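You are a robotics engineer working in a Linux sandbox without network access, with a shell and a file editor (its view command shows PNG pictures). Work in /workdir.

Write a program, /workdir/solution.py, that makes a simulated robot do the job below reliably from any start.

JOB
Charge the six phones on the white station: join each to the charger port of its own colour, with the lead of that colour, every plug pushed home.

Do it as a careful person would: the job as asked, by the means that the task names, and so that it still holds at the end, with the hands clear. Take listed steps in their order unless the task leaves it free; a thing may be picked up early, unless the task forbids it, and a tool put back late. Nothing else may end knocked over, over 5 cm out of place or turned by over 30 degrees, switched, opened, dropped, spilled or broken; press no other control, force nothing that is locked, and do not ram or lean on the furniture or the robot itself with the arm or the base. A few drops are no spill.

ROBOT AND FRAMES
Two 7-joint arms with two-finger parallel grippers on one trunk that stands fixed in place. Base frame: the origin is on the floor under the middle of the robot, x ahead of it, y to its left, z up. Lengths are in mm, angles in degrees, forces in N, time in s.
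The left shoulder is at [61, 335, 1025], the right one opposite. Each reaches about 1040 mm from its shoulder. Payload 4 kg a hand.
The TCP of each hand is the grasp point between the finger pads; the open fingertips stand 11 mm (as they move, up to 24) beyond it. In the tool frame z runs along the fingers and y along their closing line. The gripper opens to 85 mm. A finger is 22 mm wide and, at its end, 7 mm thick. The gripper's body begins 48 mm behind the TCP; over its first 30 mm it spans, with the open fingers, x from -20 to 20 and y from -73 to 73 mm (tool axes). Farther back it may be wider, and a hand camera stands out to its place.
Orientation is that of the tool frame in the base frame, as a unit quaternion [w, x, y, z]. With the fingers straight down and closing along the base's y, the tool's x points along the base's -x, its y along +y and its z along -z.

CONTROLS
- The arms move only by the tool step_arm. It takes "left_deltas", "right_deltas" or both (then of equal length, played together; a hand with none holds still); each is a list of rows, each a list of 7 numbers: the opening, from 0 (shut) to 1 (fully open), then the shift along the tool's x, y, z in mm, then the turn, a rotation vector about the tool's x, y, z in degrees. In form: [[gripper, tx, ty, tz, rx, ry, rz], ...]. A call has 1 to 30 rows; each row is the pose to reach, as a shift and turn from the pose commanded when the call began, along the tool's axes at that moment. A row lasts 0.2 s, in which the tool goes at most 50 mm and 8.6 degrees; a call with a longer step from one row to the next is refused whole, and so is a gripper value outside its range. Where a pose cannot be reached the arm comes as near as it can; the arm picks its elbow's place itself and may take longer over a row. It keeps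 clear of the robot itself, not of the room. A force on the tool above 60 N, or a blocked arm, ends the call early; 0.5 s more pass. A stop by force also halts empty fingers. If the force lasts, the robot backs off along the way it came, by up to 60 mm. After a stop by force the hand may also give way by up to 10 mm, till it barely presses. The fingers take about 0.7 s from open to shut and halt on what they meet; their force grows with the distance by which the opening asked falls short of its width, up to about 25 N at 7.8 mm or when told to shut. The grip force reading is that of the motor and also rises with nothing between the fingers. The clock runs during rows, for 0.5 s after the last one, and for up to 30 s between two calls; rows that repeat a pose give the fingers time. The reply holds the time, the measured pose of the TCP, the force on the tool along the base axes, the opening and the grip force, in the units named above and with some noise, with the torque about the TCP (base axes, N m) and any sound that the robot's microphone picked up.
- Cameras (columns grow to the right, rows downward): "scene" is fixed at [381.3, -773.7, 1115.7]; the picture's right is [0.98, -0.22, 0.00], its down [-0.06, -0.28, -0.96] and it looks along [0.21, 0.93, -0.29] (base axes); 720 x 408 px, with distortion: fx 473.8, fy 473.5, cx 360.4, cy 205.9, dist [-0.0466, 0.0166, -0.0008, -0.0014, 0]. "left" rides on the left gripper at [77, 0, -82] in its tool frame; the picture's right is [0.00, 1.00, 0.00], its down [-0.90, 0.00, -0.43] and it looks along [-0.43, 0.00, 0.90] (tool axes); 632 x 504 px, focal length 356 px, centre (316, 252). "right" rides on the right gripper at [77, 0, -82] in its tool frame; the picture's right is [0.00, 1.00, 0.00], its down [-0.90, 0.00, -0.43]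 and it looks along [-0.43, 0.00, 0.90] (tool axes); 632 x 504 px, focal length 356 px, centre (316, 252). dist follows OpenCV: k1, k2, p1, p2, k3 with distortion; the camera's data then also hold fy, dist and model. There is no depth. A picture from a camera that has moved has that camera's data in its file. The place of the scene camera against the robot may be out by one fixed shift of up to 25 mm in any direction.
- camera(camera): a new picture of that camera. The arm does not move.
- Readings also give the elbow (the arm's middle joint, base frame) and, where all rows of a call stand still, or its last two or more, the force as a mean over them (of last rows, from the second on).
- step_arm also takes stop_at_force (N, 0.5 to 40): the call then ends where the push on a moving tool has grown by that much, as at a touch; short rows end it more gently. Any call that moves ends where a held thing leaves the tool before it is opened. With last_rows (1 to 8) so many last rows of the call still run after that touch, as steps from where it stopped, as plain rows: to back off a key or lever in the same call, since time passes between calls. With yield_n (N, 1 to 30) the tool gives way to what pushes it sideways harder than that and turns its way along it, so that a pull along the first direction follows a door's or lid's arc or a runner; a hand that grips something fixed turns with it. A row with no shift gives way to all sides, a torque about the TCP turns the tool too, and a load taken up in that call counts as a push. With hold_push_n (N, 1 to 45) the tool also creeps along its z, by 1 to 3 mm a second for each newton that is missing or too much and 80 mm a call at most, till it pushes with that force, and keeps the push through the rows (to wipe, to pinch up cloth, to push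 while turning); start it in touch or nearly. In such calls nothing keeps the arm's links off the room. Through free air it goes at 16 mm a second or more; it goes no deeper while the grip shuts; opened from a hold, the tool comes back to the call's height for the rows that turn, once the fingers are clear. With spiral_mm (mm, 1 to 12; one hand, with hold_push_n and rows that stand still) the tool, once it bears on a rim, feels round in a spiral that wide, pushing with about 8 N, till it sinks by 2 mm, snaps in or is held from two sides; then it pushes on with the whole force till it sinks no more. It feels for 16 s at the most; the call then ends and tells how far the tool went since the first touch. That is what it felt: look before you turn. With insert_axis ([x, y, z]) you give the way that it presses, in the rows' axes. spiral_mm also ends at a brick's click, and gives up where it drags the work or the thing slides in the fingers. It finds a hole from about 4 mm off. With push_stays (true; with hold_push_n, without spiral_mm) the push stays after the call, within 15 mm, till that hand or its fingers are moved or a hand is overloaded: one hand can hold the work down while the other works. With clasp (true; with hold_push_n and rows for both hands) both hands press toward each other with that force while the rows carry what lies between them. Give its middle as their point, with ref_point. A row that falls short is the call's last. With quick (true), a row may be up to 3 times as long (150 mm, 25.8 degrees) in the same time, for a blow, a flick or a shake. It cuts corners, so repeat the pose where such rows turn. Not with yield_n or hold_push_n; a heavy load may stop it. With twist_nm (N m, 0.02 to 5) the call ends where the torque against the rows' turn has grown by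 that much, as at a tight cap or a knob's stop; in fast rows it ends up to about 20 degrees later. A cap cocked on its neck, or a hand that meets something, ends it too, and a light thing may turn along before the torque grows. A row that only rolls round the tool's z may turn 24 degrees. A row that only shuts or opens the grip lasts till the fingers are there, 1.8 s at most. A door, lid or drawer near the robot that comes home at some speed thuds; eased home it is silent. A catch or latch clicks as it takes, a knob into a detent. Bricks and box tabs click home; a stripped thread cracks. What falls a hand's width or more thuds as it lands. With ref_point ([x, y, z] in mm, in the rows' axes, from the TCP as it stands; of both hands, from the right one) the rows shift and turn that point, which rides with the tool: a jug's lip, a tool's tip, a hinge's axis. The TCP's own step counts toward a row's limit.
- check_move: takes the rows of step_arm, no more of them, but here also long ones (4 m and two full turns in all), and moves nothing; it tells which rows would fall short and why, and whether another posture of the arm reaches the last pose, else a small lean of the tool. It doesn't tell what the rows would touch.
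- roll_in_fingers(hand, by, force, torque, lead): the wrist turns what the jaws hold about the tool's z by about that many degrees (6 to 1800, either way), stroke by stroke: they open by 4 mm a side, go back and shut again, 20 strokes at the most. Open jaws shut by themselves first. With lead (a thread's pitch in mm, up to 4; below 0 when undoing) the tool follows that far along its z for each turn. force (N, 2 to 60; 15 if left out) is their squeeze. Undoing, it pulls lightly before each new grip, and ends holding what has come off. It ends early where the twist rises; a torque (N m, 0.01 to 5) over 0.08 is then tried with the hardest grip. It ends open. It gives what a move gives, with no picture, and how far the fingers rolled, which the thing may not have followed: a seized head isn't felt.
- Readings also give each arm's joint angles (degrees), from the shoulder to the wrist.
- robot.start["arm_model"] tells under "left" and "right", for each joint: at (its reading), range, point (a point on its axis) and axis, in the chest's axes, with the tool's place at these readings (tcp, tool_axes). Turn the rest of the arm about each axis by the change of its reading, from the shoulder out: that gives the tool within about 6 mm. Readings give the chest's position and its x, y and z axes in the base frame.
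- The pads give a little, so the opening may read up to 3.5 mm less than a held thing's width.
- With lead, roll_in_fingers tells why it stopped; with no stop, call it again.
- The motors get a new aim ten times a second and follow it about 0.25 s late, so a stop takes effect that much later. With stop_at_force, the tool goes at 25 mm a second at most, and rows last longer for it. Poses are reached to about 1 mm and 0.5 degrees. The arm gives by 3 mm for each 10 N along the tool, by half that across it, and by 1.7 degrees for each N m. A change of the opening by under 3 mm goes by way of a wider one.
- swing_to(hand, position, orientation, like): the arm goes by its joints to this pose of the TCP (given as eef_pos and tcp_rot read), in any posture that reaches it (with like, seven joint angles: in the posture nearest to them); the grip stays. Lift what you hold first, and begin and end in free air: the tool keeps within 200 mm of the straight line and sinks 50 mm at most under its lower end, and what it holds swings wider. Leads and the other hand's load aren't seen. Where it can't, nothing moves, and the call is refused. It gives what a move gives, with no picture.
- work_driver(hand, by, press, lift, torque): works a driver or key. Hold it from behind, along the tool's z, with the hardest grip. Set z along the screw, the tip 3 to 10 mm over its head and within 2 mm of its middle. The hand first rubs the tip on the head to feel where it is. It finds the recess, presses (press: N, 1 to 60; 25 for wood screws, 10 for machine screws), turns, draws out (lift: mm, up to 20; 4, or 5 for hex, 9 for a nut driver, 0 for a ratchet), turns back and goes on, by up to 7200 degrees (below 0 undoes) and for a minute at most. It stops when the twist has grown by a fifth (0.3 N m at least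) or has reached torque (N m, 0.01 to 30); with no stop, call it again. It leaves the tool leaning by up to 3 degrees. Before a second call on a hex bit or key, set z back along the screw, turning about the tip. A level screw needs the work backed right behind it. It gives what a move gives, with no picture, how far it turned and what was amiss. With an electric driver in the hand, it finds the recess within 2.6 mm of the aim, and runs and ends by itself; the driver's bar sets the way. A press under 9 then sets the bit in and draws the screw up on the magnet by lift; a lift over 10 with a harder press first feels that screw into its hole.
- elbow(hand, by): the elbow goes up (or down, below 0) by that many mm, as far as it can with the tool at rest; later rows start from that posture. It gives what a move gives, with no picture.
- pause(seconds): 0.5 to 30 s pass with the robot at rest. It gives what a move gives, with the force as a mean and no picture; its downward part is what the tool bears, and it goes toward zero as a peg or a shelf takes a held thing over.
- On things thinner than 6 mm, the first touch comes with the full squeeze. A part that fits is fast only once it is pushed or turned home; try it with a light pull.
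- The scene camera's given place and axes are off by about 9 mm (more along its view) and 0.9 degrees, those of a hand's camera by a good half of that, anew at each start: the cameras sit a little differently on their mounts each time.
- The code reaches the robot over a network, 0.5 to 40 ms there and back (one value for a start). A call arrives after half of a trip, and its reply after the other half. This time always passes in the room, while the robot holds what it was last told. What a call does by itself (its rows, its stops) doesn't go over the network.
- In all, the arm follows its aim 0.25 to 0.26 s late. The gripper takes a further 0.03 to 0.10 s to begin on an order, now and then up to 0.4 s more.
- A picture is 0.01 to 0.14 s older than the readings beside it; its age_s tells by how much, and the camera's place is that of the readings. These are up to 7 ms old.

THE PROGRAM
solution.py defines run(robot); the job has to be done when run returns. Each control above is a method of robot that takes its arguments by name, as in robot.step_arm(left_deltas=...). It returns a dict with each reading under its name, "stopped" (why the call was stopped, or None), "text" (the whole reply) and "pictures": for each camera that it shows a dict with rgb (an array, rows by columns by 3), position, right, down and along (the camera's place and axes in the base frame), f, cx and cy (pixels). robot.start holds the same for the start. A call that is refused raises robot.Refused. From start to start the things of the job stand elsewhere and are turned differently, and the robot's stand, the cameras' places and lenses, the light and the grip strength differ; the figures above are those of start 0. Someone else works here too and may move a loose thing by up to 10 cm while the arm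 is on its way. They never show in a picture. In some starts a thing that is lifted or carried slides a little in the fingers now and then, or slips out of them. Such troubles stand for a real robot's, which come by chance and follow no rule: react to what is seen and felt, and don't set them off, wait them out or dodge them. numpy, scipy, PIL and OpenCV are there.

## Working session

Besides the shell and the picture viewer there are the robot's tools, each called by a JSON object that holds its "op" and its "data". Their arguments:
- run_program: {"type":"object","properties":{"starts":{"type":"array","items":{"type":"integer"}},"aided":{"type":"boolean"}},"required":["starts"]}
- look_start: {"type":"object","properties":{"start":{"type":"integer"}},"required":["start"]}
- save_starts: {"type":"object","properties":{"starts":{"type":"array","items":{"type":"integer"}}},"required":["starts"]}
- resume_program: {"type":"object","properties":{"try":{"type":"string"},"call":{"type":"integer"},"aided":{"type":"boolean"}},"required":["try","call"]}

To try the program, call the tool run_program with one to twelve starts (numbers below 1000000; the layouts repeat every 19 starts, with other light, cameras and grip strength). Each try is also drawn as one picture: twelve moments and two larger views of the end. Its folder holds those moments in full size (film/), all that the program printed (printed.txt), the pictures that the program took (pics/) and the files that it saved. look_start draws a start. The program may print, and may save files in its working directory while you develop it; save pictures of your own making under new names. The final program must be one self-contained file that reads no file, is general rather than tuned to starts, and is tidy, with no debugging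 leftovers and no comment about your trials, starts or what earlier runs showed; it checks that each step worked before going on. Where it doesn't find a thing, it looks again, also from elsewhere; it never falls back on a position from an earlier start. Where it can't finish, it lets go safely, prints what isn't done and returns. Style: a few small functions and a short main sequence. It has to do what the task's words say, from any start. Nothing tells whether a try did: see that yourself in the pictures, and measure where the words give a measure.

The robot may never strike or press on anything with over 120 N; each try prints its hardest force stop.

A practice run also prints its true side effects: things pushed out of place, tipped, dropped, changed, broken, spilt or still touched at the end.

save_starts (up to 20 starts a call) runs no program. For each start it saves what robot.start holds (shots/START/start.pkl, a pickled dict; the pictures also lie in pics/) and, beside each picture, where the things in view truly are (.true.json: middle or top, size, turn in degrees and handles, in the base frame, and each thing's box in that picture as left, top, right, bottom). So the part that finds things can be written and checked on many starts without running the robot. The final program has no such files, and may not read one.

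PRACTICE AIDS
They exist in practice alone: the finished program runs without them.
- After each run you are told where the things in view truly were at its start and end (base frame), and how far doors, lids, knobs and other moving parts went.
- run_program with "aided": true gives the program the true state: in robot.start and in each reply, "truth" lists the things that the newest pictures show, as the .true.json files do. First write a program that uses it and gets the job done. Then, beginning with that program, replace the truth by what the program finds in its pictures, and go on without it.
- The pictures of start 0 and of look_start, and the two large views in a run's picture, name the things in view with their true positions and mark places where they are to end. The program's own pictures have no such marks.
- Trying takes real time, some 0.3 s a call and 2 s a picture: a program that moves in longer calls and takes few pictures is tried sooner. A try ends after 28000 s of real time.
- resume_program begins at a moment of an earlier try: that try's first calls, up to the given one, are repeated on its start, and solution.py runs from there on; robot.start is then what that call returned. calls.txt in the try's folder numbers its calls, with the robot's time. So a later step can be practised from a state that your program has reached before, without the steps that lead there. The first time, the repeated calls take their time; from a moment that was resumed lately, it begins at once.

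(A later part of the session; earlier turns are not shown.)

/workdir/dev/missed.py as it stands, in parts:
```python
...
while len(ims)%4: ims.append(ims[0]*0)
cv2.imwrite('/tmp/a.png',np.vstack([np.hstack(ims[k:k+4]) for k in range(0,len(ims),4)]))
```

{"op": "run_program", "data": {"starts": [1000,1001,1002,1003,1004,1005,1006,1007,1008,1009,1010,1011], "aided": false}}

```text
start 1000: the program ran to its end; ended at 727 s after 384 calls; force stops 0; side effects: none; picture: runs/027_start1000/film.png
truly, at the start (base frame, mm): red lead middle [595.0, -50.0, 770.0]; large red plug middle [575.0, 44.0, 772.0], turned 0.0 degrees; small red plug middle [615.0, 41.0, 771.0], turned 0.0 degrees; yellow lead middle [523.0, -263.0, 770.0]; large yellow plug middle [503.0, -169.0, 772.0], turned 0.0 degrees; small yellow plug middle [543.0, -172.0, 771.0], turned 0.0 degrees; blue lead middle [595.0, 163.0, 770.0]; large blue plug middle [575.0, 257.0, 772.0], turned 0.0 degrees; small blue plug middle [615.0, 254.0, 771.0], turned 0.0 degrees; pink lead middle [523.0, 163.0, 770.0]; large pink plug middle [503.0, 257.0, 772.0], turned 0.0 degrees; small pink plug middle [543.0, 254.0, 771.0], turned 0.0 degrees; purple lead middle [595.0, -263.0, 770.0]; large purple plug middle [575.0, -169.0, 772.0], turned 0.0 degrees; small purple plug middle [615.0, -172.0, 771.0], turned 0.0 degrees; orange lead middle [523.0, -50.0, 770.0]
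truly, at the end (base frame, mm): red lead middle [577.0, 146.0, 788.0]; large red plug middle [637.0, 73.0, 788.0], turned -92.0 degrees; small red plug middle [662.0, 190.0, 823.0], turned -90.0 degrees; yellow lead middle [584.0, 106.0, 790.0]; large yellow plug middle [637.0, 140.0, 788.0], turned -91.0 degrees; small yellow plug middle [661.0, 103.0, 823.0], turned -93.0 degrees; blue lead middle [570.0, -27.0, 791.0]; large blue plug middle [637.0, -64.0, 789.0], turned -90.0 degrees; small blue plug middle [661.0, 15.0, 823.0], turned -89.0 degrees; pink lead middle [572.0, -31.0, 798.0]; large pink plug middle [637.0, 4.0, 788.0], turned -90.0 degrees; small pink plug middle [662.0, -74.0, 823.0], turned -90.0 degrees; purple lead middle [564.0, -180.0, 791.0]; large purple plug middle [637.0, -200.0, 788.0], turned -89.0 degrees; small purple plug middle [661.0, -162.0, 823.0], turned -90.0 degrees; orange lead middle [578.0, -195.0, 798.0]
All twelve plugs are pushed home.

start 1001: the program ran to its end; ended at 719 s after 384 calls; force stops 0; side effects: none; picture: runs/027_start1001/film.png
truly, at the start (base frame, mm): red lead middle [595.0, -100.0, 770.0]; large red plug middle [575.0, -6.0, 772.0], turned 0.0 degrees; small red plug middle [615.0, -9.0, 771.0], turned 0.0 degrees; yellow lead middle [523.0, -313.0, 770.0]; large yellow plug middle [503.0, -219.0, 772.0], turned 0.0 degrees; small yellow plug middle [543.0, -222.0, 771.0], turned 0.0 degrees; blue lead middle [595.0, 113.0, 770.0]; large blue plug middle [575.0, 207.0, 772.0], turned 0.0 degrees; small blue plug middle [615.0, 204.0, 771.0], turned 0.0 degrees; pink lead middle [523.0, 113.0, 770.0]; large pink plug middle [503.0, 207.0, 772.0], turned 0.0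 degrees; small pink plug middle [543.0, 204.0, 771.0], turned 0.0 degrees; purple lead middle [595.0, -313.0, 770.0]; large purple plug middle [575.0, -219.0, 772.0], turned 0.0 degrees; small purple plug middle [615.0, -222.0, 771.0], turned 0.0 degrees; orange lead middle [523.0, -100.0, 770.0]
truly, at the end (base frame, mm): red lead middle [589.0, 97.0, 790.0]; large red plug middle [637.0, 23.0, 788.0], turned -92.0 degrees; small red plug middle [661.0, 139.0, 823.0], turned -89.0 degrees; yellow lead middle [586.0, 51.0, 789.0]; large yellow plug middle [637.0, 90.0, 788.0], turned -90.0 degrees; small yellow plug middle [661.0, 53.0, 823.0], turned -92.0 degrees; blue lead middle [571.0, -82.0, 790.0]; large blue plug middle [637.0, -114.0, 789.0], turned -90.0 degrees; small blue plug middle [661.0, -37.0, 824.0], turned -89.0 degrees; pink lead middle [571.0, -86.0, 805.0]; large pink plug middle [637.0, -46.0, 788.0], turned -90.0 degrees; small pink plug middle [661.0, -125.0, 824.0], turned -90.0 degrees; purple lead middle [563.0, -230.0, 791.0]; large purple plug middle [637.0, -250.0, 788.0], turned -89.0 degrees; small purple plug middle [661.0, -212.0, 823.0], turned -90.0 degrees; orange lead middle [578.0, -245.0, 798.0]
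All twelve plugs are pushed home.

start 1002: the program ran to its end; ended at 901 s after 474 calls; force stops 0; side effects: none; picture: runs/027_start1002/film.png
truly, at the start (base frame, mm): red lead middle [595.0, 0.0, 770.0]; large red plug middle [575.0, 94.0, 772.0], turned 0.0 degrees; small red plug middle [615.0, 91.0, 771.0], turned 0.0 degrees; yellow lead middle [523.0, -213.0, 770.0]; large yellow plug middle [503.0, -119.0, 772.0], turned 0.0 degrees; small yellow plug middle [543.0, -122.0, 771.0], turned 0.0 degrees; blue lead middle [595.0, 213.0, 770.0]; large blue plug middle [575.0, 307.0, 772.0], turned 0.0 degrees; small blue plug middle [615.0, 304.0, 771.0], turned 0.0 degrees; pink lead middle [523.0, 213.0, 770.0]; large pink plug middle [503.0, 307.0, 772.0], turned 0.0 degrees; small pink plug middle [543.0, 304.0, 771.0], turned 0.0 degrees; purple lead middle [595.0, -213.0, 770.0]; large purple plug middle [575.0, -119.0, 772.0], turned 0.0 degrees; small purple plug middle [615.0, -122.0, 771.0], turned 0.0 degrees; orange lead middle [523.0, 0.0, 770.0]
truly, at the end (base frame, mm): red lead middle [580.0, 196.0, 788.0]; large red plug middle [640.0, 123.0, 788.0], turned -92.0 degrees; small red plug middle [665.0, 239.0, 823.0], turned -89.0 degrees; yellow lead middle [586.0, 161.0, 790.0]; large yellow plug middle [640.0, 191.0, 788.0], turned -91.0 degrees; small yellow plug middle [664.0, 153.0, 824.0], turned -92.0 degrees; blue lead middle [572.0, 23.0, 790.0]; large blue plug middle [639.0, -13.0, 789.0], turned -91.0 degrees; small blue plug middle [663.0, 65.0, 823.0], turned -90.0 degrees; pink lead middle [574.0, 20.0, 801.0]; large pink plug middle [640.0, 55.0, 788.0], turned -90.0 degrees; small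 pink plug middle [663.0, -23.0, 824.0], turned -91.0 degrees; purple lead middle [564.0, -128.0, 791.0]; large purple plug middle [638.0, -149.0, 788.0], turned -90.0 degrees; small purple plug middle [662.0, -112.0, 823.0], turned -90.0 degrees; orange lead middle [579.0, -143.0, 798.0]
The small yellow plug: it slipped out of the fingers.
The small yellow plug: the fingers missed it.
The small yellow plug: the fingers missed it.
The large yellow plug: it didn't snap home.
All twelve plugs are pushed home.

start 1003: the program ran to its end; ended at 729 s after 382 calls; force stops 0; side effects: none; picture: runs/027_start1003/film.png
truly, at the start (base frame, mm): red lead middle [645.0, -150.0, 770.0]; large red plug middle [625.0, -56.0, 772.0], turned 0.0 degrees; small red plug middle [665.0, -59.0, 771.0], turned 0.0 degrees; yellow lead middle [573.0, -363.0, 770.0]; large yellow plug middle [553.0, -269.0, 772.0], turned 0.0 degrees; small yellow plug middle [593.0, -272.0, 771.0], turned 0.0 degrees; blue lead middle [645.0, 63.0, 770.0]; large blue plug middle [625.0, 157.0, 772.0], turned 0.0 degrees; small blue plug middle [665.0, 154.0, 771.0], turned 0.0 degrees; pink lead middle [573.0, 63.0, 770.0]; large pink plug middle [553.0, 157.0, 772.0], turned 0.0 degrees; small pink plug middle [593.0, 154.0, 771.0], turned 0.0 degrees; purple lead middle [645.0, -363.0, 770.0]; large purple plug middle [625.0, -269.0, 772.0], turned 0.0 degrees; small purple plug middle [665.0, -272.0, 771.0], turned 0.0 degrees; orange lead middle [573.0, -150.0, 770.0]
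truly, at the end (base frame, mm): red lead middle [627.0, 45.0, 788.0]; large red plug middle [687.0, -28.0, 788.0], turned -92.0 degrees; small red plug middle [712.0, 90.0, 823.0], turned -90.0 degrees; yellow lead middle [633.0, 8.0, 790.0]; large yellow plug middle [687.0, 40.0, 788.0], turned -90.0 degrees; small yellow plug middle [711.0, 3.0, 823.0], turned -91.0 degrees; blue lead middle [620.0, -123.0, 793.0]; large blue plug middle [687.0, -164.0, 788.0], turned -90.0 degrees; small blue plug middle [712.0, -87.0, 823.0], turned -90.0 degrees; pink lead middle [616.0, -131.0, 797.0]; large pink plug middle [687.0, -96.0, 788.0], turned -90.0 degrees; small pink plug middle [712.0, -174.0, 824.0], turned -90.0 degrees; purple lead middle [614.0, -280.0, 791.0]; large purple plug middle [687.0, -300.0, 788.0], turned -90.0 degrees; small purple plug middle [711.0, -263.0, 823.0], turned -90.0 degrees; orange lead middle [628.0, -294.0, 798.0]
All twelve plugs are pushed home.

start 1004: the program ran to its end; ended at 775 s after 402 calls; force stops 0; side effects: none; picture: runs/027_start1004/film.png
truly, at the start (base frame, mm): red lead middle [595.0, -50.0, 770.0]; large red plug middle [575.0, 44.0, 772.0], turned 0.0 degrees; small red plug middle [615.0, 41.0, 771.0], turned 0.0 degrees; yellow lead middle [523.0, -263.0, 770.0]; large yellow plug middle [503.0, -169.0, 772.0], turned 0.0 degrees; small yellow plug middle [543.0, -172.0, 771.0], turned 0.0 degrees; blue lead middle [595.0, 163.0, 770.0]; large blue plug middle [575.0, 257.0, 772.0], turned 0.0 degrees; small blue plug middle [615.0, 254.0, 771.0], turned 0.0 degrees; pink lead middle [523.0, 163.0, 770.0]; large pink plug middle [503.0, 257.0, 772.0], turned 0.0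 degrees; small pink plug middle [543.0, 254.0, 771.0], turned 0.0 degrees; purple lead middle [595.0, -263.0, 770.0]; large purple plug middle [575.0, -169.0, 772.0], turned 0.0 degrees; small purple plug middle [615.0, -172.0, 771.0], turned 0.0 degrees; orange lead middle [523.0, -50.0, 770.0]
truly, at the end (base frame, mm): red lead middle [589.0, 146.0, 790.0]; large red plug middle [638.0, 72.0, 788.0], turned -91.0 degrees; small red plug middle [662.0, 190.0, 823.0], turned -89.0 degrees; yellow lead middle [585.0, 101.0, 789.0]; large yellow plug middle [638.0, 140.0, 788.0], turned -90.0 degrees; small yellow plug middle [662.0, 103.0, 823.0], turned -91.0 degrees; blue lead middle [572.0, -32.0, 792.0]; large blue plug middle [637.0, -64.0, 789.0], turned -91.0 degrees; small blue plug middle [662.0, 13.0, 823.0], turned -89.0 degrees; pink lead middle [569.0, -36.0, 797.0]; large pink plug middle [638.0, 4.0, 788.0], turned -90.0 degrees; small pink plug middle [662.0, -74.0, 824.0], turned -90.0 degrees; purple lead middle [565.0, -182.0, 789.0]; large purple plug middle [637.0, -200.0, 788.0], turned -92.0 degrees; small purple plug middle [661.0, -162.0, 823.0], turned -90.0 degrees; orange lead middle [579.0, -199.0, 800.0]
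The large orange plug: it slipped out of the fingers.
All twelve plugs are pushed home.

start 1005: the program ran to its end; ended at 710 s after 398 calls; force stops 0; side effects: none; picture: runs/027_start1005/film.png
truly, at the start (base frame, mm): red lead middle [595.0, -100.0, 770.0]; large red plug middle [575.0, -6.0, 772.0], turned 0.0 degrees; small red plug middle [615.0, -9.0, 771.0], turned 0.0 degrees; yellow lead middle [523.0, -313.0, 770.0]; large yellow plug middle [503.0, -219.0, 772.0], turned 0.0 degrees; small yellow plug middle [543.0, -222.0, 771.0], turned 0.0 degrees; blue lead middle [595.0, 113.0, 770.0]; large blue plug middle [575.0, 207.0, 772.0], turned 0.0 degrees; small blue plug middle [615.0, 204.0, 771.0], turned 0.0 degrees; pink lead middle [523.0, 113.0, 770.0]; large pink plug middle [503.0, 207.0, 772.0], turned 0.0 degrees; small pink plug middle [543.0, 204.0, 771.0], turned 0.0 degrees; purple lead middle [595.0, -313.0, 770.0]; large purple plug middle [575.0, -219.0, 772.0], turned 0.0 degrees; small purple plug middle [615.0, -222.0, 771.0], turned 0.0 degrees; orange lead middle [523.0, -100.0, 770.0]
truly, at the end (base frame, mm): red lead middle [589.0, 96.0, 790.0]; large red plug middle [637.0, 22.0, 788.0], turned -91.0 degrees; small red plug middle [661.0, 140.0, 823.0], turned -88.0 degrees; yellow lead middle [586.0, 53.0, 789.0]; large yellow plug middle [637.0, 90.0, 788.0], turned -90.0 degrees; small yellow plug middle [661.0, 53.0, 823.0], turned -92.0 degrees; blue lead middle [571.0, -68.0, 792.0]; large blue plug middle [637.0, -114.0, 789.0], turned -90.0 degrees; small blue plug middle [662.0, -36.0, 823.0], turned -90.0 degrees; pink lead middle [569.0, -74.0, 796.0]; large pink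 plug middle [637.0, -46.0, 788.0], turned -90.0 degrees; small pink plug middle [661.0, -124.0, 824.0], turned -90.0 degrees; purple lead middle [564.0, -230.0, 790.0]; large purple plug middle [637.0, -250.0, 788.0], turned -89.0 degrees; small purple plug middle [661.0, -212.0, 823.0], turned -90.0 degrees; orange lead middle [578.0, -245.0, 798.0]
All twelve plugs are pushed home.

start 1006: the program ran to its end; ended at 736 s after 387 calls; force stops 0; side effects: none; picture: runs/027_start1006/film.png
truly, at the start (base frame, mm): red lead middle [595.0, -100.0, 770.0]; large red plug middle [575.0, -6.0, 772.0], turned 0.0 degrees; small red plug middle [615.0, -9.0, 771.0], turned 0.0 degrees; yellow lead middle [523.0, -313.0, 770.0]; large yellow plug middle [503.0, -219.0, 772.0], turned 0.0 degrees; small yellow plug middle [543.0, -222.0, 771.0], turned 0.0 degrees; blue lead middle [595.0, 113.0, 770.0]; large blue plug middle [575.0, 207.0, 772.0], turned 0.0 degrees; small blue plug middle [615.0, 204.0, 771.0], turned 0.0 degrees; pink lead middle [523.0, 113.0, 770.0]; large pink plug middle [503.0, 207.0, 772.0], turned 0.0 degrees; small pink plug middle [543.0, 204.0, 771.0], turned 0.0 degrees; purple lead middle [595.0, -313.0, 770.0]; large purple plug middle [575.0, -219.0, 772.0], turned 0.0 degrees; small purple plug middle [615.0, -222.0, 771.0], turned 0.0 degrees; orange lead middle [523.0, -100.0, 770.0]
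truly, at the end (base frame, mm): red lead middle [588.0, 97.0, 790.0]; large red plug middle [637.0, 22.0, 788.0], turned -92.0 degrees; small red plug middle [661.0, 139.0, 823.0], turned -88.0 degrees; yellow lead middle [584.0, 54.0, 790.0]; large yellow plug middle [637.0, 90.0, 788.0], turned -90.0 degrees; small yellow plug middle [662.0, 53.0, 823.0], turned -91.0 degrees; blue lead middle [570.0, -78.0, 791.0]; large blue plug middle [637.0, -114.0, 789.0], turned -90.0 degrees; small blue plug middle [661.0, -37.0, 823.0], turned -89.0 degrees; pink lead middle [568.0, -81.0, 796.0]; large pink plug middle [637.0, -46.0, 788.0], turned -90.0 degrees; small pink plug middle [662.0, -124.0, 824.0], turned -90.0 degrees; purple lead middle [563.0, -229.0, 792.0]; large purple plug middle [637.0, -250.0, 788.0], turned -90.0 degrees; small purple plug middle [661.0, -211.0, 823.0], turned -90.0 degrees; orange lead middle [577.0, -244.0, 798.0]
All twelve plugs are pushed home.

start 1007: the program ran to its end; ended at 930 s after 498 calls; force stops 0; side effects: none; picture: runs/027_start1007/film.png
truly, at the start (base frame, mm): red lead middle [633.0, -112.0, 770.0]; large red plug middle [614.0, -18.0, 772.0], turned 0.0 degrees; small red plug middle [654.0, -22.0, 771.0], turned 0.0 degrees; yellow lead middle [561.0, -325.0, 770.0]; large yellow plug middle [541.0, -231.0, 772.0], turned 0.0 degrees; small yellow plug middle [581.0, -235.0, 771.0], turned 0.0 degrees; blue lead middle [634.0, 100.0, 770.0]; large blue plug middle [615.0, 195.0, 772.0], turned 0.0 degrees; small blue plug middle [655.0, 191.0, 771.0], turned 0.0 degrees; pink lead middle [562.0, 101.0, 770.0]; large pink plug middle [543.0, 195.0, 772.0], turned 0.0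 degrees; small pink plug middle [583.0, 191.0, 771.0], turned 0.0 degrees; purple lead middle [633.0, -325.0, 770.0]; large purple plug middle [613.0, -231.0, 772.0], turned 0.0 degrees; small purple plug middle [653.0, -235.0, 771.0], turned 0.0 degrees; orange lead middle [562.0, -112.0, 770.0]
truly, at the end (base frame, mm): red lead middle [616.0, 81.0, 788.0]; large red plug middle [676.0, 10.0, 788.0], turned -92.0 degrees; small red plug middle [701.0, 127.0, 823.0], turned -89.0 degrees; yellow lead middle [626.0, 41.0, 789.0]; large yellow plug middle [677.0, 78.0, 788.0], turned -91.0 degrees; small yellow plug middle [700.0, 41.0, 823.0], turned -94.0 degrees; blue lead middle [610.0, -90.0, 791.0]; large blue plug middle [676.0, -127.0, 788.0], turned -91.0 degrees; small blue plug middle [700.0, -50.0, 823.0], turned -89.0 degrees; pink lead middle [614.0, -118.0, 799.0]; large pink plug middle [675.0, -59.0, 788.0], turned -88.0 degrees; small pink plug middle [700.0, -136.0, 824.0], turned 90.0 degrees; purple lead middle [605.0, -227.0, 790.0]; large purple plug middle [675.0, -262.0, 788.0], turned -92.0 degrees; small purple plug middle [699.0, -225.0, 823.0], turned -90.0 degrees; orange lead middle [615.0, -258.0, 815.0]
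The large orange plug: it slipped out of the fingers.
The large pink plug: it slipped out of the fingers.
The large pink plug: the fingers missed it.
The large pink plug: the fingers missed it.
All twelve plugs are pushed home.

start 1008: the program ran to its end; ended at 747 s after 386 calls; force stops 0; side effects: none; picture: runs/027_start1008/film.png
truly, at the start (base frame, mm): red lead middle [645.0, -50.0, 770.0]; large red plug middle [625.0, 44.0, 772.0], turned 0.0 degrees; small red plug middle [665.0, 41.0, 771.0], turned 0.0 degrees; yellow lead middle [573.0, -263.0, 770.0]; large yellow plug middle [553.0, -169.0, 772.0], turned 0.0 degrees; small yellow plug middle [593.0, -172.0, 771.0], turned 0.0 degrees; blue lead middle [645.0, 163.0, 770.0]; large blue plug middle [625.0, 257.0, 772.0], turned 0.0 degrees; small blue plug middle [665.0, 254.0, 771.0], turned 0.0 degrees; pink lead middle [573.0, 163.0, 770.0]; large pink plug middle [553.0, 257.0, 772.0], turned 0.0 degrees; small pink plug middle [593.0, 254.0, 771.0], turned 0.0 degrees; purple lead middle [645.0, -263.0, 770.0]; large purple plug middle [625.0, -169.0, 772.0], turned 0.0 degrees; small purple plug middle [665.0, -172.0, 771.0], turned 0.0 degrees; orange lead middle [573.0, -50.0, 770.0]
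truly, at the end (base frame, mm): red lead middle [627.0, 146.0, 789.0]; large red plug middle [687.0, 73.0, 788.0], turned -92.0 degrees; small red plug middle [712.0, 190.0, 823.0], turned -89.0 degrees; yellow lead middle [632.0, 110.0, 790.0]; large yellow plug middle [687.0, 140.0, 788.0], turned -91.0 degrees; small yellow plug middle [712.0, 103.0, 823.0], turned -92.0 degrees; blue lead middle [620.0, -20.0, 792.0]; large blue plug middle [688.0, -64.0, 788.0], turned -90.0 degrees; small blue plug middle [712.0, 13.0, 823.0], turned -90.0 degrees; pink lead middle [620.0, -25.0, 798.0]; large pink plug middle [688.0, 4.0, 788.0], turned -90.0 degrees; small pink plug middle [711.0, -74.0, 824.0], turned -90.0 degrees; purple lead middle [614.0, -181.0, 791.0]; large purple plug middle [687.0, -200.0, 788.0], turned -89.0 degrees; small purple plug middle [711.0, -161.0, 823.0], turned -90.0 degrees; orange lead middle [627.0, -194.0, 798.0]
All twelve plugs are pushed home.

start 1009: the program ran to its end; ended at 724 s after 382 calls; force stops 0; side effects: none; picture: runs/027_start1009/film.png
truly, at the start (base frame, mm): red lead middle [585.0, -113.0, 770.0]; large red plug middle [564.0, -19.0, 772.0], turned 0.0 degrees; small red plug middle [604.0, -22.0, 771.0], turned 0.0 degrees; yellow lead middle [514.0, -327.0, 770.0]; large yellow plug middle [494.0, -233.0, 772.0], turned 0.0 degrees; small yellow plug middle [534.0, -236.0, 771.0], turned 0.0 degrees; blue lead middle [583.0, 99.0, 770.0]; large blue plug middle [563.0, 194.0, 772.0], turned 0.0 degrees; small blue plug middle [603.0, 191.0, 771.0], turned 0.0 degrees; pink lead middle [511.0, 99.0, 770.0]; large pink plug middle [491.0, 193.0, 772.0], turned 0.0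 degrees; small pink plug middle [531.0, 190.0, 771.0], turned 0.0 degrees; purple lead middle [586.0, -326.0, 770.0]; large purple plug middle [566.0, -232.0, 772.0], turned 0.0 degrees; small purple plug middle [606.0, -235.0, 771.0], turned 0.0 degrees; orange lead middle [513.0, -114.0, 770.0]
truly, at the end (base frame, mm): red lead middle [577.0, 83.0, 790.0]; large red plug middle [627.0, 9.0, 788.0], turned -90.0 degrees; small red plug middle [650.0, 127.0, 823.0], turned -89.0 degrees; yellow lead middle [575.0, 37.0, 789.0]; large yellow plug middle [626.0, 77.0, 788.0], turned -89.0 degrees; small yellow plug middle [650.0, 40.0, 823.0], turned -91.0 degrees; blue lead middle [561.0, -95.0, 790.0]; large blue plug middle [627.0, -127.0, 788.0], turned -90.0 degrees; small blue plug middle [651.0, -49.0, 823.0], turned -90.0 degrees; pink lead middle [559.0, -98.0, 797.0]; large pink plug middle [627.0, -59.0, 788.0], turned -90.0 degrees; small pink plug middle [651.0, -137.0, 824.0], turned -90.0 degrees; purple lead middle [554.0, -243.0, 793.0]; large purple plug middle [628.0, -263.0, 788.0], turned -89.0 degrees; small purple plug middle [652.0, -225.0, 823.0], turned -89.0 degrees; orange lead middle [567.0, -257.0, 798.0]
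All twelve plugs are pushed home.

start 1010: the program ran to its end; ended at 751 s after 386 calls; force stops 0; side effects: none; picture: runs/027_start1010/film.png
truly, at the start (base frame, mm): red lead middle [636.0, -110.0, 770.0]; large red plug middle [615.0, -16.0, 772.0], turned 1.0 degrees; small red plug middle [655.0, -19.0, 771.0], turned 1.0 degrees; yellow lead middle [566.0, -324.0, 770.0]; large yellow plug middle [545.0, -230.0, 772.0], turned 1.0 degrees; small yellow plug middle [585.0, -233.0, 771.0], turned 1.0 degrees; blue lead middle [634.0, 103.0, 770.0]; large blue plug middle [613.0, 197.0, 772.0], turned 1.0 degrees; small blue plug middle [653.0, 194.0, 771.0], turned 1.0 degrees; pink lead middle [562.0, 102.0, 770.0]; large pink plug middle [541.0, 196.0, 772.0], turned 1.0 degrees; small pink plug middle [581.0, 193.0, 771.0], turned 1.0 degrees; purple lead middle [638.0, -323.0, 770.0]; large purple plug middle [617.0, -229.0, 772.0], turned 1.0 degrees; small purple plug middle [657.0, -232.0, 771.0], turned 1.0 degrees; orange lead middle [564.0, -111.0, 770.0]
truly, at the end (base frame, mm): red lead middle [628.0, 85.0, 789.0]; large red plug middle [677.0, 13.0, 788.0], turned -91.0 degrees; small red plug middle [700.0, 131.0, 824.0], turned -89.0 degrees; yellow lead middle [624.0, 44.0, 789.0]; large yellow plug middle [677.0, 81.0, 788.0], turned -89.0 degrees; small yellow plug middle [701.0, 43.0, 823.0], turned -90.0 degrees; blue lead middle [614.0, -94.0, 791.0]; large blue plug middle [679.0, -123.0, 788.0], turned -90.0 degrees; small blue plug middle [702.0, -47.0, 824.0], turned -88.0 degrees; pink lead middle [610.0, -98.0, 797.0]; large pink plug middle [678.0, -56.0, 788.0], turned -90.0 degrees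; small pink plug middle [703.0, -133.0, 824.0], turned -90.0 degrees; purple lead middle [611.0, -238.0, 807.0]; large purple plug middle [680.0, -260.0, 788.0], turned -89.0 degrees; small purple plug middle [704.0, -221.0, 823.0], turned -90.0 degrees; orange lead middle [617.0, -248.0, 814.0]
All twelve plugs are pushed home.

start 1011: the program ran to its end; ended at 789 s after 432 calls; force stops 0; side effects: none; picture: runs/027_start1011/film.png
truly, at the start (base frame, mm): red lead middle [629.0, -15.0, 770.0]; large red plug middle [610.0, 79.0, 772.0], turned 0.0 degrees; small red plug middle [650.0, 76.0, 771.0], turned 0.0 degrees; yellow lead middle [558.0, -228.0, 770.0]; large yellow plug middle [537.0, -134.0, 772.0], turned 0.0 degrees; small yellow plug middle [577.0, -137.0, 771.0], turned 0.0 degrees; blue lead middle [630.0, 198.0, 770.0]; large blue plug middle [610.0, 292.0, 772.0], turned 0.0 degrees; small blue plug middle [650.0, 289.0, 771.0], turned 0.0 degrees; pink lead middle [558.0, 198.0, 770.0]; large pink plug middle [538.0, 292.0, 772.0], turned 0.0 degrees; small pink plug middle [578.0, 289.0, 771.0], turned 0.0 degrees; purple lead middle [630.0, -228.0, 770.0]; large purple plug middle [609.0, -134.0, 772.0], turned 0.0 degrees; small purple plug middle [649.0, -137.0, 771.0], turned 0.0 degrees; orange lead middle [558.0, -15.0, 770.0]
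truly, at the end (base frame, mm): red lead middle [615.0, 176.0, 786.0]; large red plug middle [672.0, 107.0, 788.0], turned -92.0 degrees; small red plug middle [696.0, 224.0, 823.0], turned -89.0 degrees; yellow lead middle [619.0, 146.0, 789.0]; large yellow plug middle [672.0, 174.0, 788.0], turned -88.0 degrees; small yellow plug middle [696.0, 138.0, 823.0], turned -91.0 degrees; blue lead middle [635.0, 0.0, 794.0]; large blue plug middle [672.0, -29.0, 789.0], turned 90.0 degrees; small blue plug middle [696.0, 48.0, 824.0], turned -89.0 degrees; pink lead middle [605.0, -8.0, 799.0]; large pink plug middle [672.0, 39.0, 788.0], turned -91.0 degrees; small pink plug middle [696.0, -40.0, 824.0], turned -90.0 degrees; purple lead middle [598.0, -143.0, 792.0]; large purple plug middle [672.0, -165.0, 788.0], turned -90.0 degrees; small purple plug middle [696.0, -128.0, 823.0], turned -89.0 degrees; orange lead middle [611.0, -158.0, 799.0]
The large blue plug: it can't be plugged in from how it lay.
All twelve plugs are pushed home.
```

```bash
cd /workdir; ls runs/027_start1000/pics | tail -4; cat > /tmp/m.py <<'E'
import glob,cv2,numpy as np
rows=[]
for d in sorted(glob.glob('/workdir/runs/027_start*')):
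    fs=sorted(f for f in glob.glob(d+'/pics/*') if f.endswith(('.png','.jpg')) and 'scene' not in f)[-12:]
    t=[]
    for f in fs:
        im=cv2.imread(f); h,w=im.shape[:2]
        t.append(cv2.resize(im[h//2-14:h//2+42,w//2-32:w//2+32],None,fx=2,fy=2,interpolation=cv2.INTER_CUBIC))
    r=np.hstack(t); cv2.putText(r,d[-4:],(0,12),0,.45,(255,255,255),1); rows.append(r)
cv2.imwrite('/tmp/a.png',np.vstack(rows))
E
python3 /tmp/m.py
```

```text
427_left.json
427_left.png
430_left.json
430_left.png
```

View /tmp/a.png

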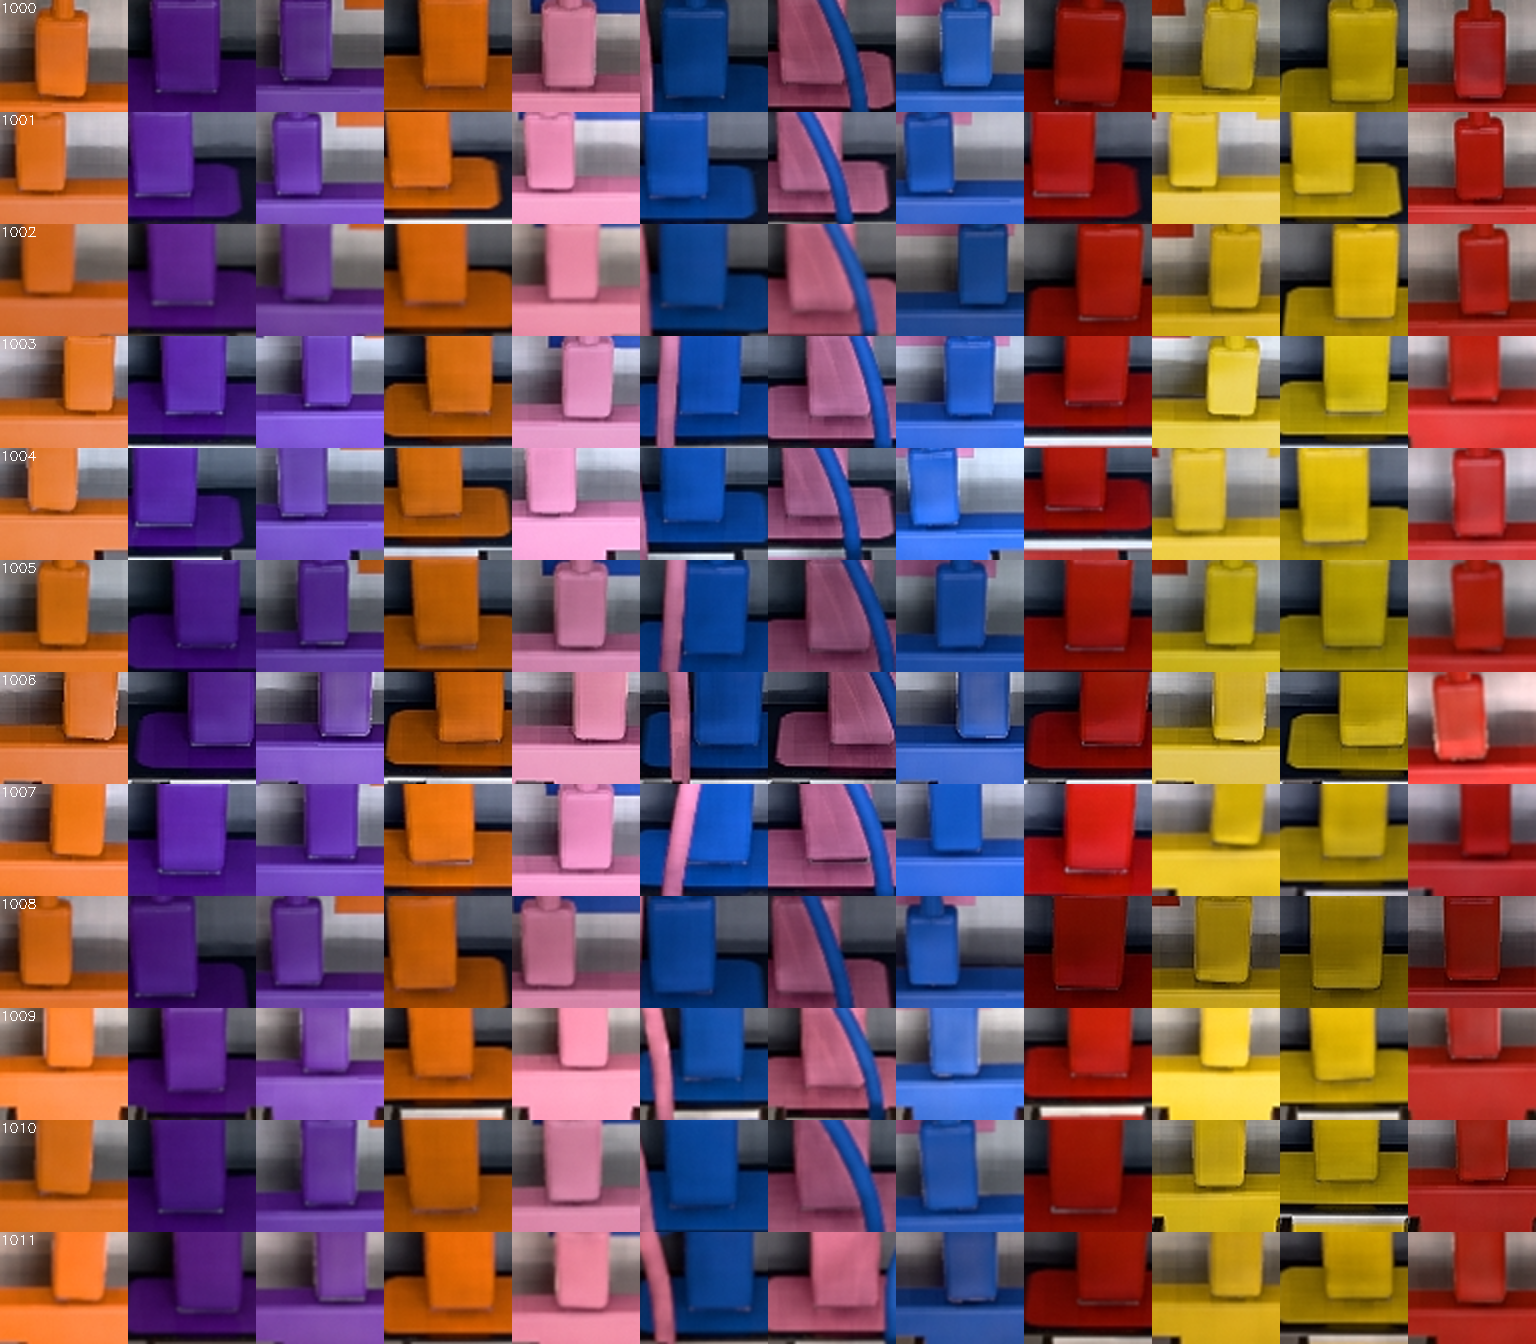

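View /workdir/runs/027_start1007/film.png

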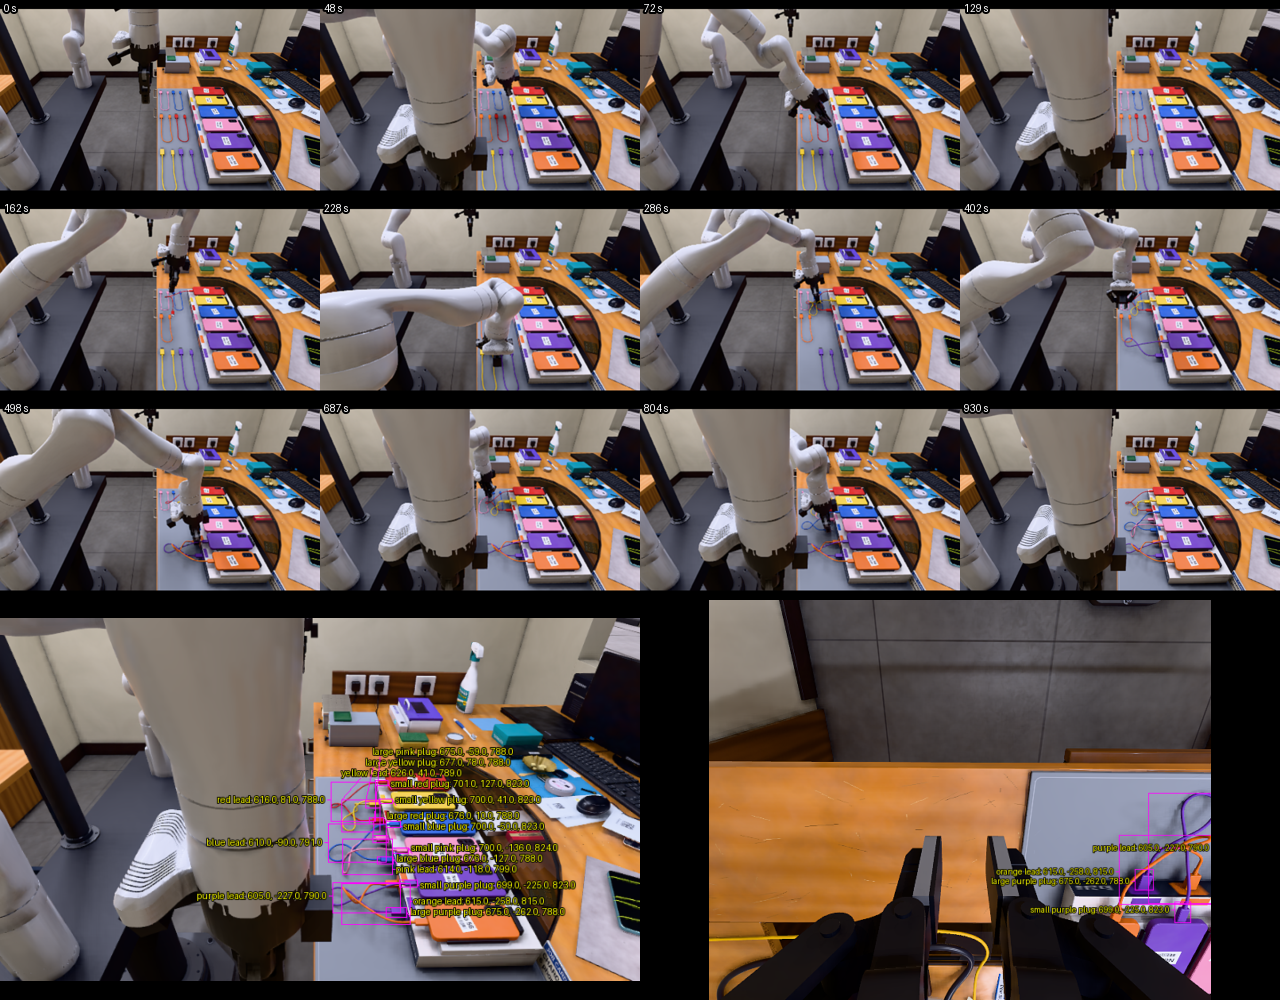

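{"op": "run_program", "data": {"starts": [1012,1013,1014,1015,1016,1017,1018], "aided": false}}

```text
start 1012: the program ran to its end; ended at 749 s after 390 calls; force stops 0; side effects: none; picture: runs/028_start1012/film.png
truly, at the start (base frame, mm): red lead middle [645.0, 0.0, 770.0]; large red plug middle [625.0, 94.0, 772.0], turned 0.0 degrees; small red plug middle [665.0, 91.0, 771.0], turned 0.0 degrees; yellow lead middle [573.0, -213.0, 770.0]; large yellow plug middle [553.0, -119.0, 772.0], turned 0.0 degrees; small yellow plug middle [593.0, -122.0, 771.0], turned 0.0 degrees; blue lead middle [645.0, 213.0, 770.0]; large blue plug middle [625.0, 307.0, 772.0], turned 0.0 degrees; small blue plug middle [665.0, 304.0, 771.0], turned 0.0 degrees; pink lead middle [573.0, 213.0, 770.0]; large pink plug middle [553.0, 307.0, 772.0], turned 0.0 degrees; small pink plug middle [593.0, 304.0, 771.0], turned 0.0 degrees; purple lead middle [645.0, -213.0, 770.0]; large purple plug middle [625.0, -119.0, 772.0], turned 0.0 degrees; small purple plug middle [665.0, -122.0, 771.0], turned 0.0 degrees; orange lead middle [573.0, 0.0, 770.0]
truly, at the end (base frame, mm): red lead middle [627.0, 194.0, 788.0]; large red plug middle [687.0, 122.0, 788.0], turned -91.0 degrees; small red plug middle [711.0, 239.0, 823.0], turned -89.0 degrees; yellow lead middle [633.0, 161.0, 790.0]; large yellow plug middle [687.0, 190.0, 788.0], turned -91.0 degrees; small yellow plug middle [711.0, 152.0, 823.0], turned -91.0 degrees; blue lead middle [620.0, 22.0, 789.0]; large blue plug middle [687.0, -14.0, 788.0], turned -90.0 degrees; small blue plug middle [711.0, 63.0, 823.0], turned -89.0 degrees; pink lead middle [621.0, 13.0, 806.0];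 large pink plug middle [687.0, 54.0, 788.0], turned -90.0 degrees; small pink plug middle [711.0, -26.0, 825.0], turned -89.0 degrees; purple lead middle [614.0, -130.0, 791.0]; large purple plug middle [687.0, -150.0, 788.0], turned -89.0 degrees; small purple plug middle [711.0, -112.0, 823.0], turned -90.0 degrees; orange lead middle [628.0, -144.0, 798.0]
All twelve plugs are pushed home.

start 1013: the program ran to its end; ended at 734 s after 381 calls; force stops 0; side effects: none; picture: runs/028_start1013/film.png
truly, at the start (base frame, mm): red lead middle [535.0, -172.0, 770.0]; large red plug middle [515.0, -78.0, 772.0], turned 0.0 degrees; small red plug middle [555.0, -82.0, 771.0], turned 0.0 degrees; yellow lead middle [463.0, -385.0, 770.0]; large yellow plug middle [443.0, -291.0, 772.0], turned 0.0 degrees; small yellow plug middle [483.0, -295.0, 771.0], turned 0.0 degrees; blue lead middle [535.0, 40.0, 770.0]; large blue plug middle [515.0, 135.0, 772.0], turned 0.0 degrees; small blue plug middle [555.0, 131.0, 771.0], turned 0.0 degrees; pink lead middle [463.0, 40.0, 770.0]; large pink plug middle [443.0, 135.0, 772.0], turned 0.0 degrees; small pink plug middle [483.0, 131.0, 771.0], turned 0.0 degrees; purple lead middle [535.0, -385.0, 770.0]; large purple plug middle [515.0, -291.0, 772.0], turned 0.0 degrees; small purple plug middle [555.0, -295.0, 771.0], turned 0.0 degrees; orange lead middle [463.0, -172.0, 770.0]
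truly, at the end (base frame, mm): red lead middle [517.0, 23.0, 789.0]; large red plug middle [577.0, -50.0, 788.0], turned -92.0 degrees; small red plug middle [602.0, 66.0, 823.0], turned -89.0 degrees; yellow lead middle [522.0, -13.0, 790.0]; large yellow plug middle [578.0, 18.0, 788.0], turned -90.0 degrees; small yellow plug middle [602.0, -20.0, 823.0], turned -91.0 degrees; blue lead middle [511.0, -151.0, 789.0]; large blue plug middle [577.0, -186.0, 788.0], turned -90.0 degrees; small blue plug middle [602.0, -109.0, 823.0], turned -89.0 degrees; pink lead middle [513.0, -156.0, 805.0]; large pink plug middle [578.0, -118.0, 788.0], turned -90.0 degrees; small pink plug middle [601.0, -196.0, 825.0], turned -90.0 degrees; purple lead middle [503.0, -301.0, 793.0]; large purple plug middle [577.0, -323.0, 788.0], turned -90.0 degrees; small purple plug middle [601.0, -285.0, 823.0], turned -90.0 degrees; orange lead middle [517.0, -316.0, 799.0]
All twelve plugs are pushed home.

start 1014: the program ran to its end; ended at 728 s after 425 calls; force stops 0; side effects: none; picture: runs/028_start1014/film.png
truly, at the start (base frame, mm): red lead middle [539.0, -118.0, 770.0]; large red plug middle [518.0, -24.0, 772.0], turned 1.0 degrees; small red plug middle [558.0, -27.0, 771.0], turned 1.0 degrees; yellow lead middle [470.0, -332.0, 770.0]; large yellow plug middle [449.0, -238.0, 772.0], turned 1.0 degrees; small yellow plug middle [489.0, -241.0, 771.0], turned 1.0 degrees; blue lead middle [537.0, 95.0, 770.0]; large blue plug middle [516.0, 189.0, 772.0], turned 1.0 degrees; small blue plug middle [556.0, 186.0, 771.0], turned 1.0 degrees; pink lead middle [465.0, 94.0, 770.0]; large pink plug middle [444.0, 188.0, 772.0], turned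 1.0 degrees; small pink plug middle [484.0, 185.0, 771.0], turned 1.0 degrees; purple lead middle [542.0, -331.0, 770.0]; large purple plug middle [521.0, -237.0, 772.0], turned 1.0 degrees; small purple plug middle [561.0, -240.0, 771.0], turned 1.0 degrees; orange lead middle [468.0, -119.0, 770.0]
truly, at the end (base frame, mm): red lead middle [522.0, 73.0, 787.0]; large red plug middle [580.0, 5.0, 788.0], turned -90.0 degrees; small red plug middle [603.0, 123.0, 823.0], turned -88.0 degrees; yellow lead middle [529.0, 32.0, 789.0]; large yellow plug middle [579.0, 72.0, 788.0], turned -88.0 degrees; small yellow plug middle [604.0, 35.0, 823.0], turned -91.0 degrees; blue lead middle [510.0, -84.0, 789.0]; large blue plug middle [582.0, -132.0, 789.0], turned -89.0 degrees; small blue plug middle [605.0, -53.0, 823.0], turned -89.0 degrees; pink lead middle [524.0, -87.0, 797.0]; large pink plug middle [581.0, -64.0, 788.0], turned -90.0 degrees; small pink plug middle [606.0, -142.0, 824.0], turned -89.0 degrees; purple lead middle [515.0, -249.0, 808.0]; large purple plug middle [583.0, -268.0, 788.0], turned -89.0 degrees; small purple plug middle [607.0, -229.0, 823.0], turned -89.0 degrees; orange lead middle [520.0, -255.0, 815.0]
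The large blue plug: it can't be plugged in from how it lay.
All twelve plugs are pushed home.

start 1015: the program ran to its end; ended at 806 s after 466 calls; force stops 0; side effects: none; picture: runs/028_start1015/film.png
truly, at the start (base frame, mm): red lead middle [545.0, 50.0, 770.0]; large red plug middle [525.0, 144.0, 772.0], turned 0.0 degrees; small red plug middle [565.0, 141.0, 771.0], turned 0.0 degrees; yellow lead middle [473.0, -163.0, 770.0]; large yellow plug middle [453.0, -69.0, 772.0], turned 0.0 degrees; small yellow plug middle [493.0, -72.0, 771.0], turned 0.0 degrees; blue lead middle [545.0, 263.0, 770.0]; large blue plug middle [525.0, 357.0, 772.0], turned 0.0 degrees; small blue plug middle [565.0, 354.0, 771.0], turned 0.0 degrees; pink lead middle [473.0, 263.0, 770.0]; large pink plug middle [453.0, 357.0, 772.0], turned 0.0 degrees; small pink plug middle [493.0, 354.0, 771.0], turned 0.0 degrees; purple lead middle [545.0, -163.0, 770.0]; large purple plug middle [525.0, -69.0, 772.0], turned 0.0 degrees; small purple plug middle [565.0, -72.0, 771.0], turned 0.0 degrees; orange lead middle [473.0, 50.0, 770.0]
truly, at the end (base frame, mm): red lead middle [531.0, 241.0, 787.0]; large red plug middle [588.0, 172.0, 788.0], turned -90.0 degrees; small red plug middle [612.0, 291.0, 823.0], turned -90.0 degrees; yellow lead middle [535.0, 203.0, 788.0]; large yellow plug middle [588.0, 240.0, 788.0], turned -89.0 degrees; small yellow plug middle [612.0, 202.0, 823.0], turned -91.0 degrees; blue lead middle [540.0, 104.0, 785.0]; large blue plug middle [587.0, 36.0, 789.0], turned 90.0 degrees; small blue plug middle [611.0, 114.0, 824.0], turned -92.0 degrees; pink lead middle [522.0, 62.0, 804.0]; large pink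 plug middle [588.0, 104.0, 788.0], turned -90.0 degrees; small pink plug middle [611.0, 25.0, 825.0], turned -90.0 degrees; purple lead middle [514.0, -80.0, 791.0]; large purple plug middle [587.0, -100.0, 788.0], turned -90.0 degrees; small purple plug middle [611.0, -63.0, 823.0], turned -90.0 degrees; orange lead middle [528.0, -95.0, 798.0]
The small blue plug: it slipped out of the fingers.
All twelve plugs are pushed home.

start 1016: the program ran to its end; ended at 782 s after 400 calls; force stops 0; side effects: none; picture: runs/028_start1016/film.png
truly, at the start (base frame, mm): red lead middle [630.0, 24.0, 770.0]; large red plug middle [611.0, 118.0, 772.0], turned 0.0 degrees; small red plug middle [651.0, 115.0, 771.0], turned 0.0 degrees; yellow lead middle [558.0, -189.0, 770.0]; large yellow plug middle [538.0, -95.0, 772.0], turned 0.0 degrees; small yellow plug middle [578.0, -98.0, 771.0], turned 0.0 degrees; blue lead middle [631.0, 237.0, 770.0]; large blue plug middle [611.0, 331.0, 772.0], turned 0.0 degrees; small blue plug middle [651.0, 328.0, 771.0], turned 0.0 degrees; pink lead middle [559.0, 237.0, 770.0]; large pink plug middle [539.0, 331.0, 772.0], turned 0.0 degrees; small pink plug middle [579.0, 328.0, 771.0], turned 0.0 degrees; purple lead middle [630.0, -189.0, 770.0]; large purple plug middle [610.0, -95.0, 772.0], turned 0.0 degrees; small purple plug middle [650.0, -98.0, 771.0], turned 0.0 degrees; orange lead middle [559.0, 24.0, 770.0]
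truly, at the end (base frame, mm): red lead middle [613.0, 219.0, 788.0]; large red plug middle [673.0, 146.0, 788.0], turned -92.0 degrees; small red plug middle [698.0, 263.0, 823.0], turned -89.0 degrees; yellow lead middle [618.0, 188.0, 791.0]; large yellow plug middle [674.0, 215.0, 788.0], turned -91.0 degrees; small yellow plug middle [698.0, 176.0, 823.0], turned -91.0 degrees; blue lead middle [608.0, 54.0, 788.0]; large blue plug middle [673.0, 10.0, 788.0], turned -91.0 degrees; small blue plug middle [697.0, 89.0, 823.0], turned -90.0 degrees; pink lead middle [611.0, 15.0, 797.0]; large pink plug middle [673.0, 78.0, 788.0], turned -89.0 degrees; small pink plug middle [697.0, 0.0, 824.0], turned 90.0 degrees; purple lead middle [599.0, -104.0, 791.0]; large purple plug middle [673.0, -126.0, 788.0], turned -89.0 degrees; small purple plug middle [697.0, -88.0, 823.0], turned -90.0 degrees; orange lead middle [613.0, -120.0, 798.0]
All twelve plugs are pushed home.

start 1017: the program ran to its end; ended at 768 s after 428 calls; force stops 0; side effects: none; picture: runs/028_start1017/film.png
truly, at the start (base frame, mm): red lead middle [595.0, 0.0, 770.0]; large red plug middle [575.0, 94.0, 772.0], turned 0.0 degrees; small red plug middle [615.0, 91.0, 771.0], turned 0.0 degrees; yellow lead middle [523.0, -213.0, 770.0]; large yellow plug middle [503.0, -119.0, 772.0], turned 0.0 degrees; small yellow plug middle [543.0, -122.0, 771.0], turned 0.0 degrees; blue lead middle [595.0, 213.0, 770.0]; large blue plug middle [575.0, 307.0, 772.0], turned 0.0 degrees; small blue plug middle [615.0, 304.0, 771.0], turned 0.0 degrees; pink lead middle [523.0, 213.0, 770.0]; large pink plug middle [503.0, 307.0, 772.0], turned 0.0 degrees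; small pink plug middle [543.0, 304.0, 771.0], turned 0.0 degrees; purple lead middle [595.0, -213.0, 770.0]; large purple plug middle [575.0, -119.0, 772.0], turned 0.0 degrees; small purple plug middle [615.0, -122.0, 771.0], turned 0.0 degrees; orange lead middle [523.0, 0.0, 770.0]
truly, at the end (base frame, mm): red lead middle [580.0, 187.0, 793.0]; large red plug middle [637.0, 122.0, 788.0], turned -92.0 degrees; small red plug middle [661.0, 239.0, 823.0], turned -89.0 degrees; yellow lead middle [585.0, 159.0, 790.0]; large yellow plug middle [637.0, 189.0, 788.0], turned -86.0 degrees; small yellow plug middle [662.0, 152.0, 823.0], turned -91.0 degrees; blue lead middle [588.0, 41.0, 785.0]; large blue plug middle [637.0, -14.0, 789.0], turned 90.0 degrees; small blue plug middle [661.0, 65.0, 823.0], turned -89.0 degrees; pink lead middle [572.0, 31.0, 799.0]; large pink plug middle [637.0, 54.0, 788.0], turned -91.0 degrees; small pink plug middle [662.0, -24.0, 824.0], turned 90.0 degrees; purple lead middle [568.0, -128.0, 806.0]; large purple plug middle [637.0, -151.0, 788.0], turned -88.0 degrees; small purple plug middle [661.0, -113.0, 823.0], turned -90.0 degrees; orange lead middle [574.0, -138.0, 812.0]
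All twelve plugs are pushed home.

start 1018: the program ran to its end; ended at 752 s after 384 calls; force stops 0; side effects: none; picture: runs/028_start1018/film.png
truly, at the start (base frame, mm): red lead middle [645.0, -150.0, 770.0]; large red plug middle [625.0, -56.0, 772.0], turned 0.0 degrees; small red plug middle [665.0, -59.0, 771.0], turned 0.0 degrees; yellow lead middle [573.0, -363.0, 770.0]; large yellow plug middle [553.0, -269.0, 772.0], turned 0.0 degrees; small yellow plug middle [593.0, -272.0, 771.0], turned 0.0 degrees; blue lead middle [645.0, 63.0, 770.0]; large blue plug middle [625.0, 157.0, 772.0], turned 0.0 degrees; small blue plug middle [665.0, 154.0, 771.0], turned 0.0 degrees; pink lead middle [573.0, 63.0, 770.0]; large pink plug middle [553.0, 157.0, 772.0], turned 0.0 degrees; small pink plug middle [593.0, 154.0, 771.0], turned 0.0 degrees; purple lead middle [645.0, -363.0, 770.0]; large purple plug middle [625.0, -269.0, 772.0], turned 0.0 degrees; small purple plug middle [665.0, -272.0, 771.0], turned 0.0 degrees; orange lead middle [573.0, -150.0, 770.0]
truly, at the end (base frame, mm): red lead middle [627.0, 45.0, 788.0]; large red plug middle [687.0, -28.0, 788.0], turned -92.0 degrees; small red plug middle [712.0, 90.0, 823.0], turned -89.0 degrees; yellow lead middle [634.0, 17.0, 792.0]; large yellow plug middle [687.0, 40.0, 788.0], turned -91.0 degrees; small yellow plug middle [712.0, 2.0, 824.0], turned -91.0 degrees; blue lead middle [620.0, -126.0, 789.0]; large blue plug middle [688.0, -164.0, 789.0], turned -90.0 degrees; small blue plug middle [712.0, -87.0, 823.0], turned -90.0 degrees; pink lead middle [622.0, -139.0, 807.0]; large pink plug middle [687.0, -96.0, 788.0], turned -90.0 degrees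; small pink plug middle [712.0, -174.0, 824.0], turned -90.0 degrees; purple lead middle [619.0, -278.0, 806.0]; large purple plug middle [687.0, -301.0, 788.0], turned -89.0 degrees; small purple plug middle [712.0, -262.0, 823.0], turned -90.0 degrees; orange lead middle [625.0, -289.0, 812.0]
All twelve plugs are pushed home.
```

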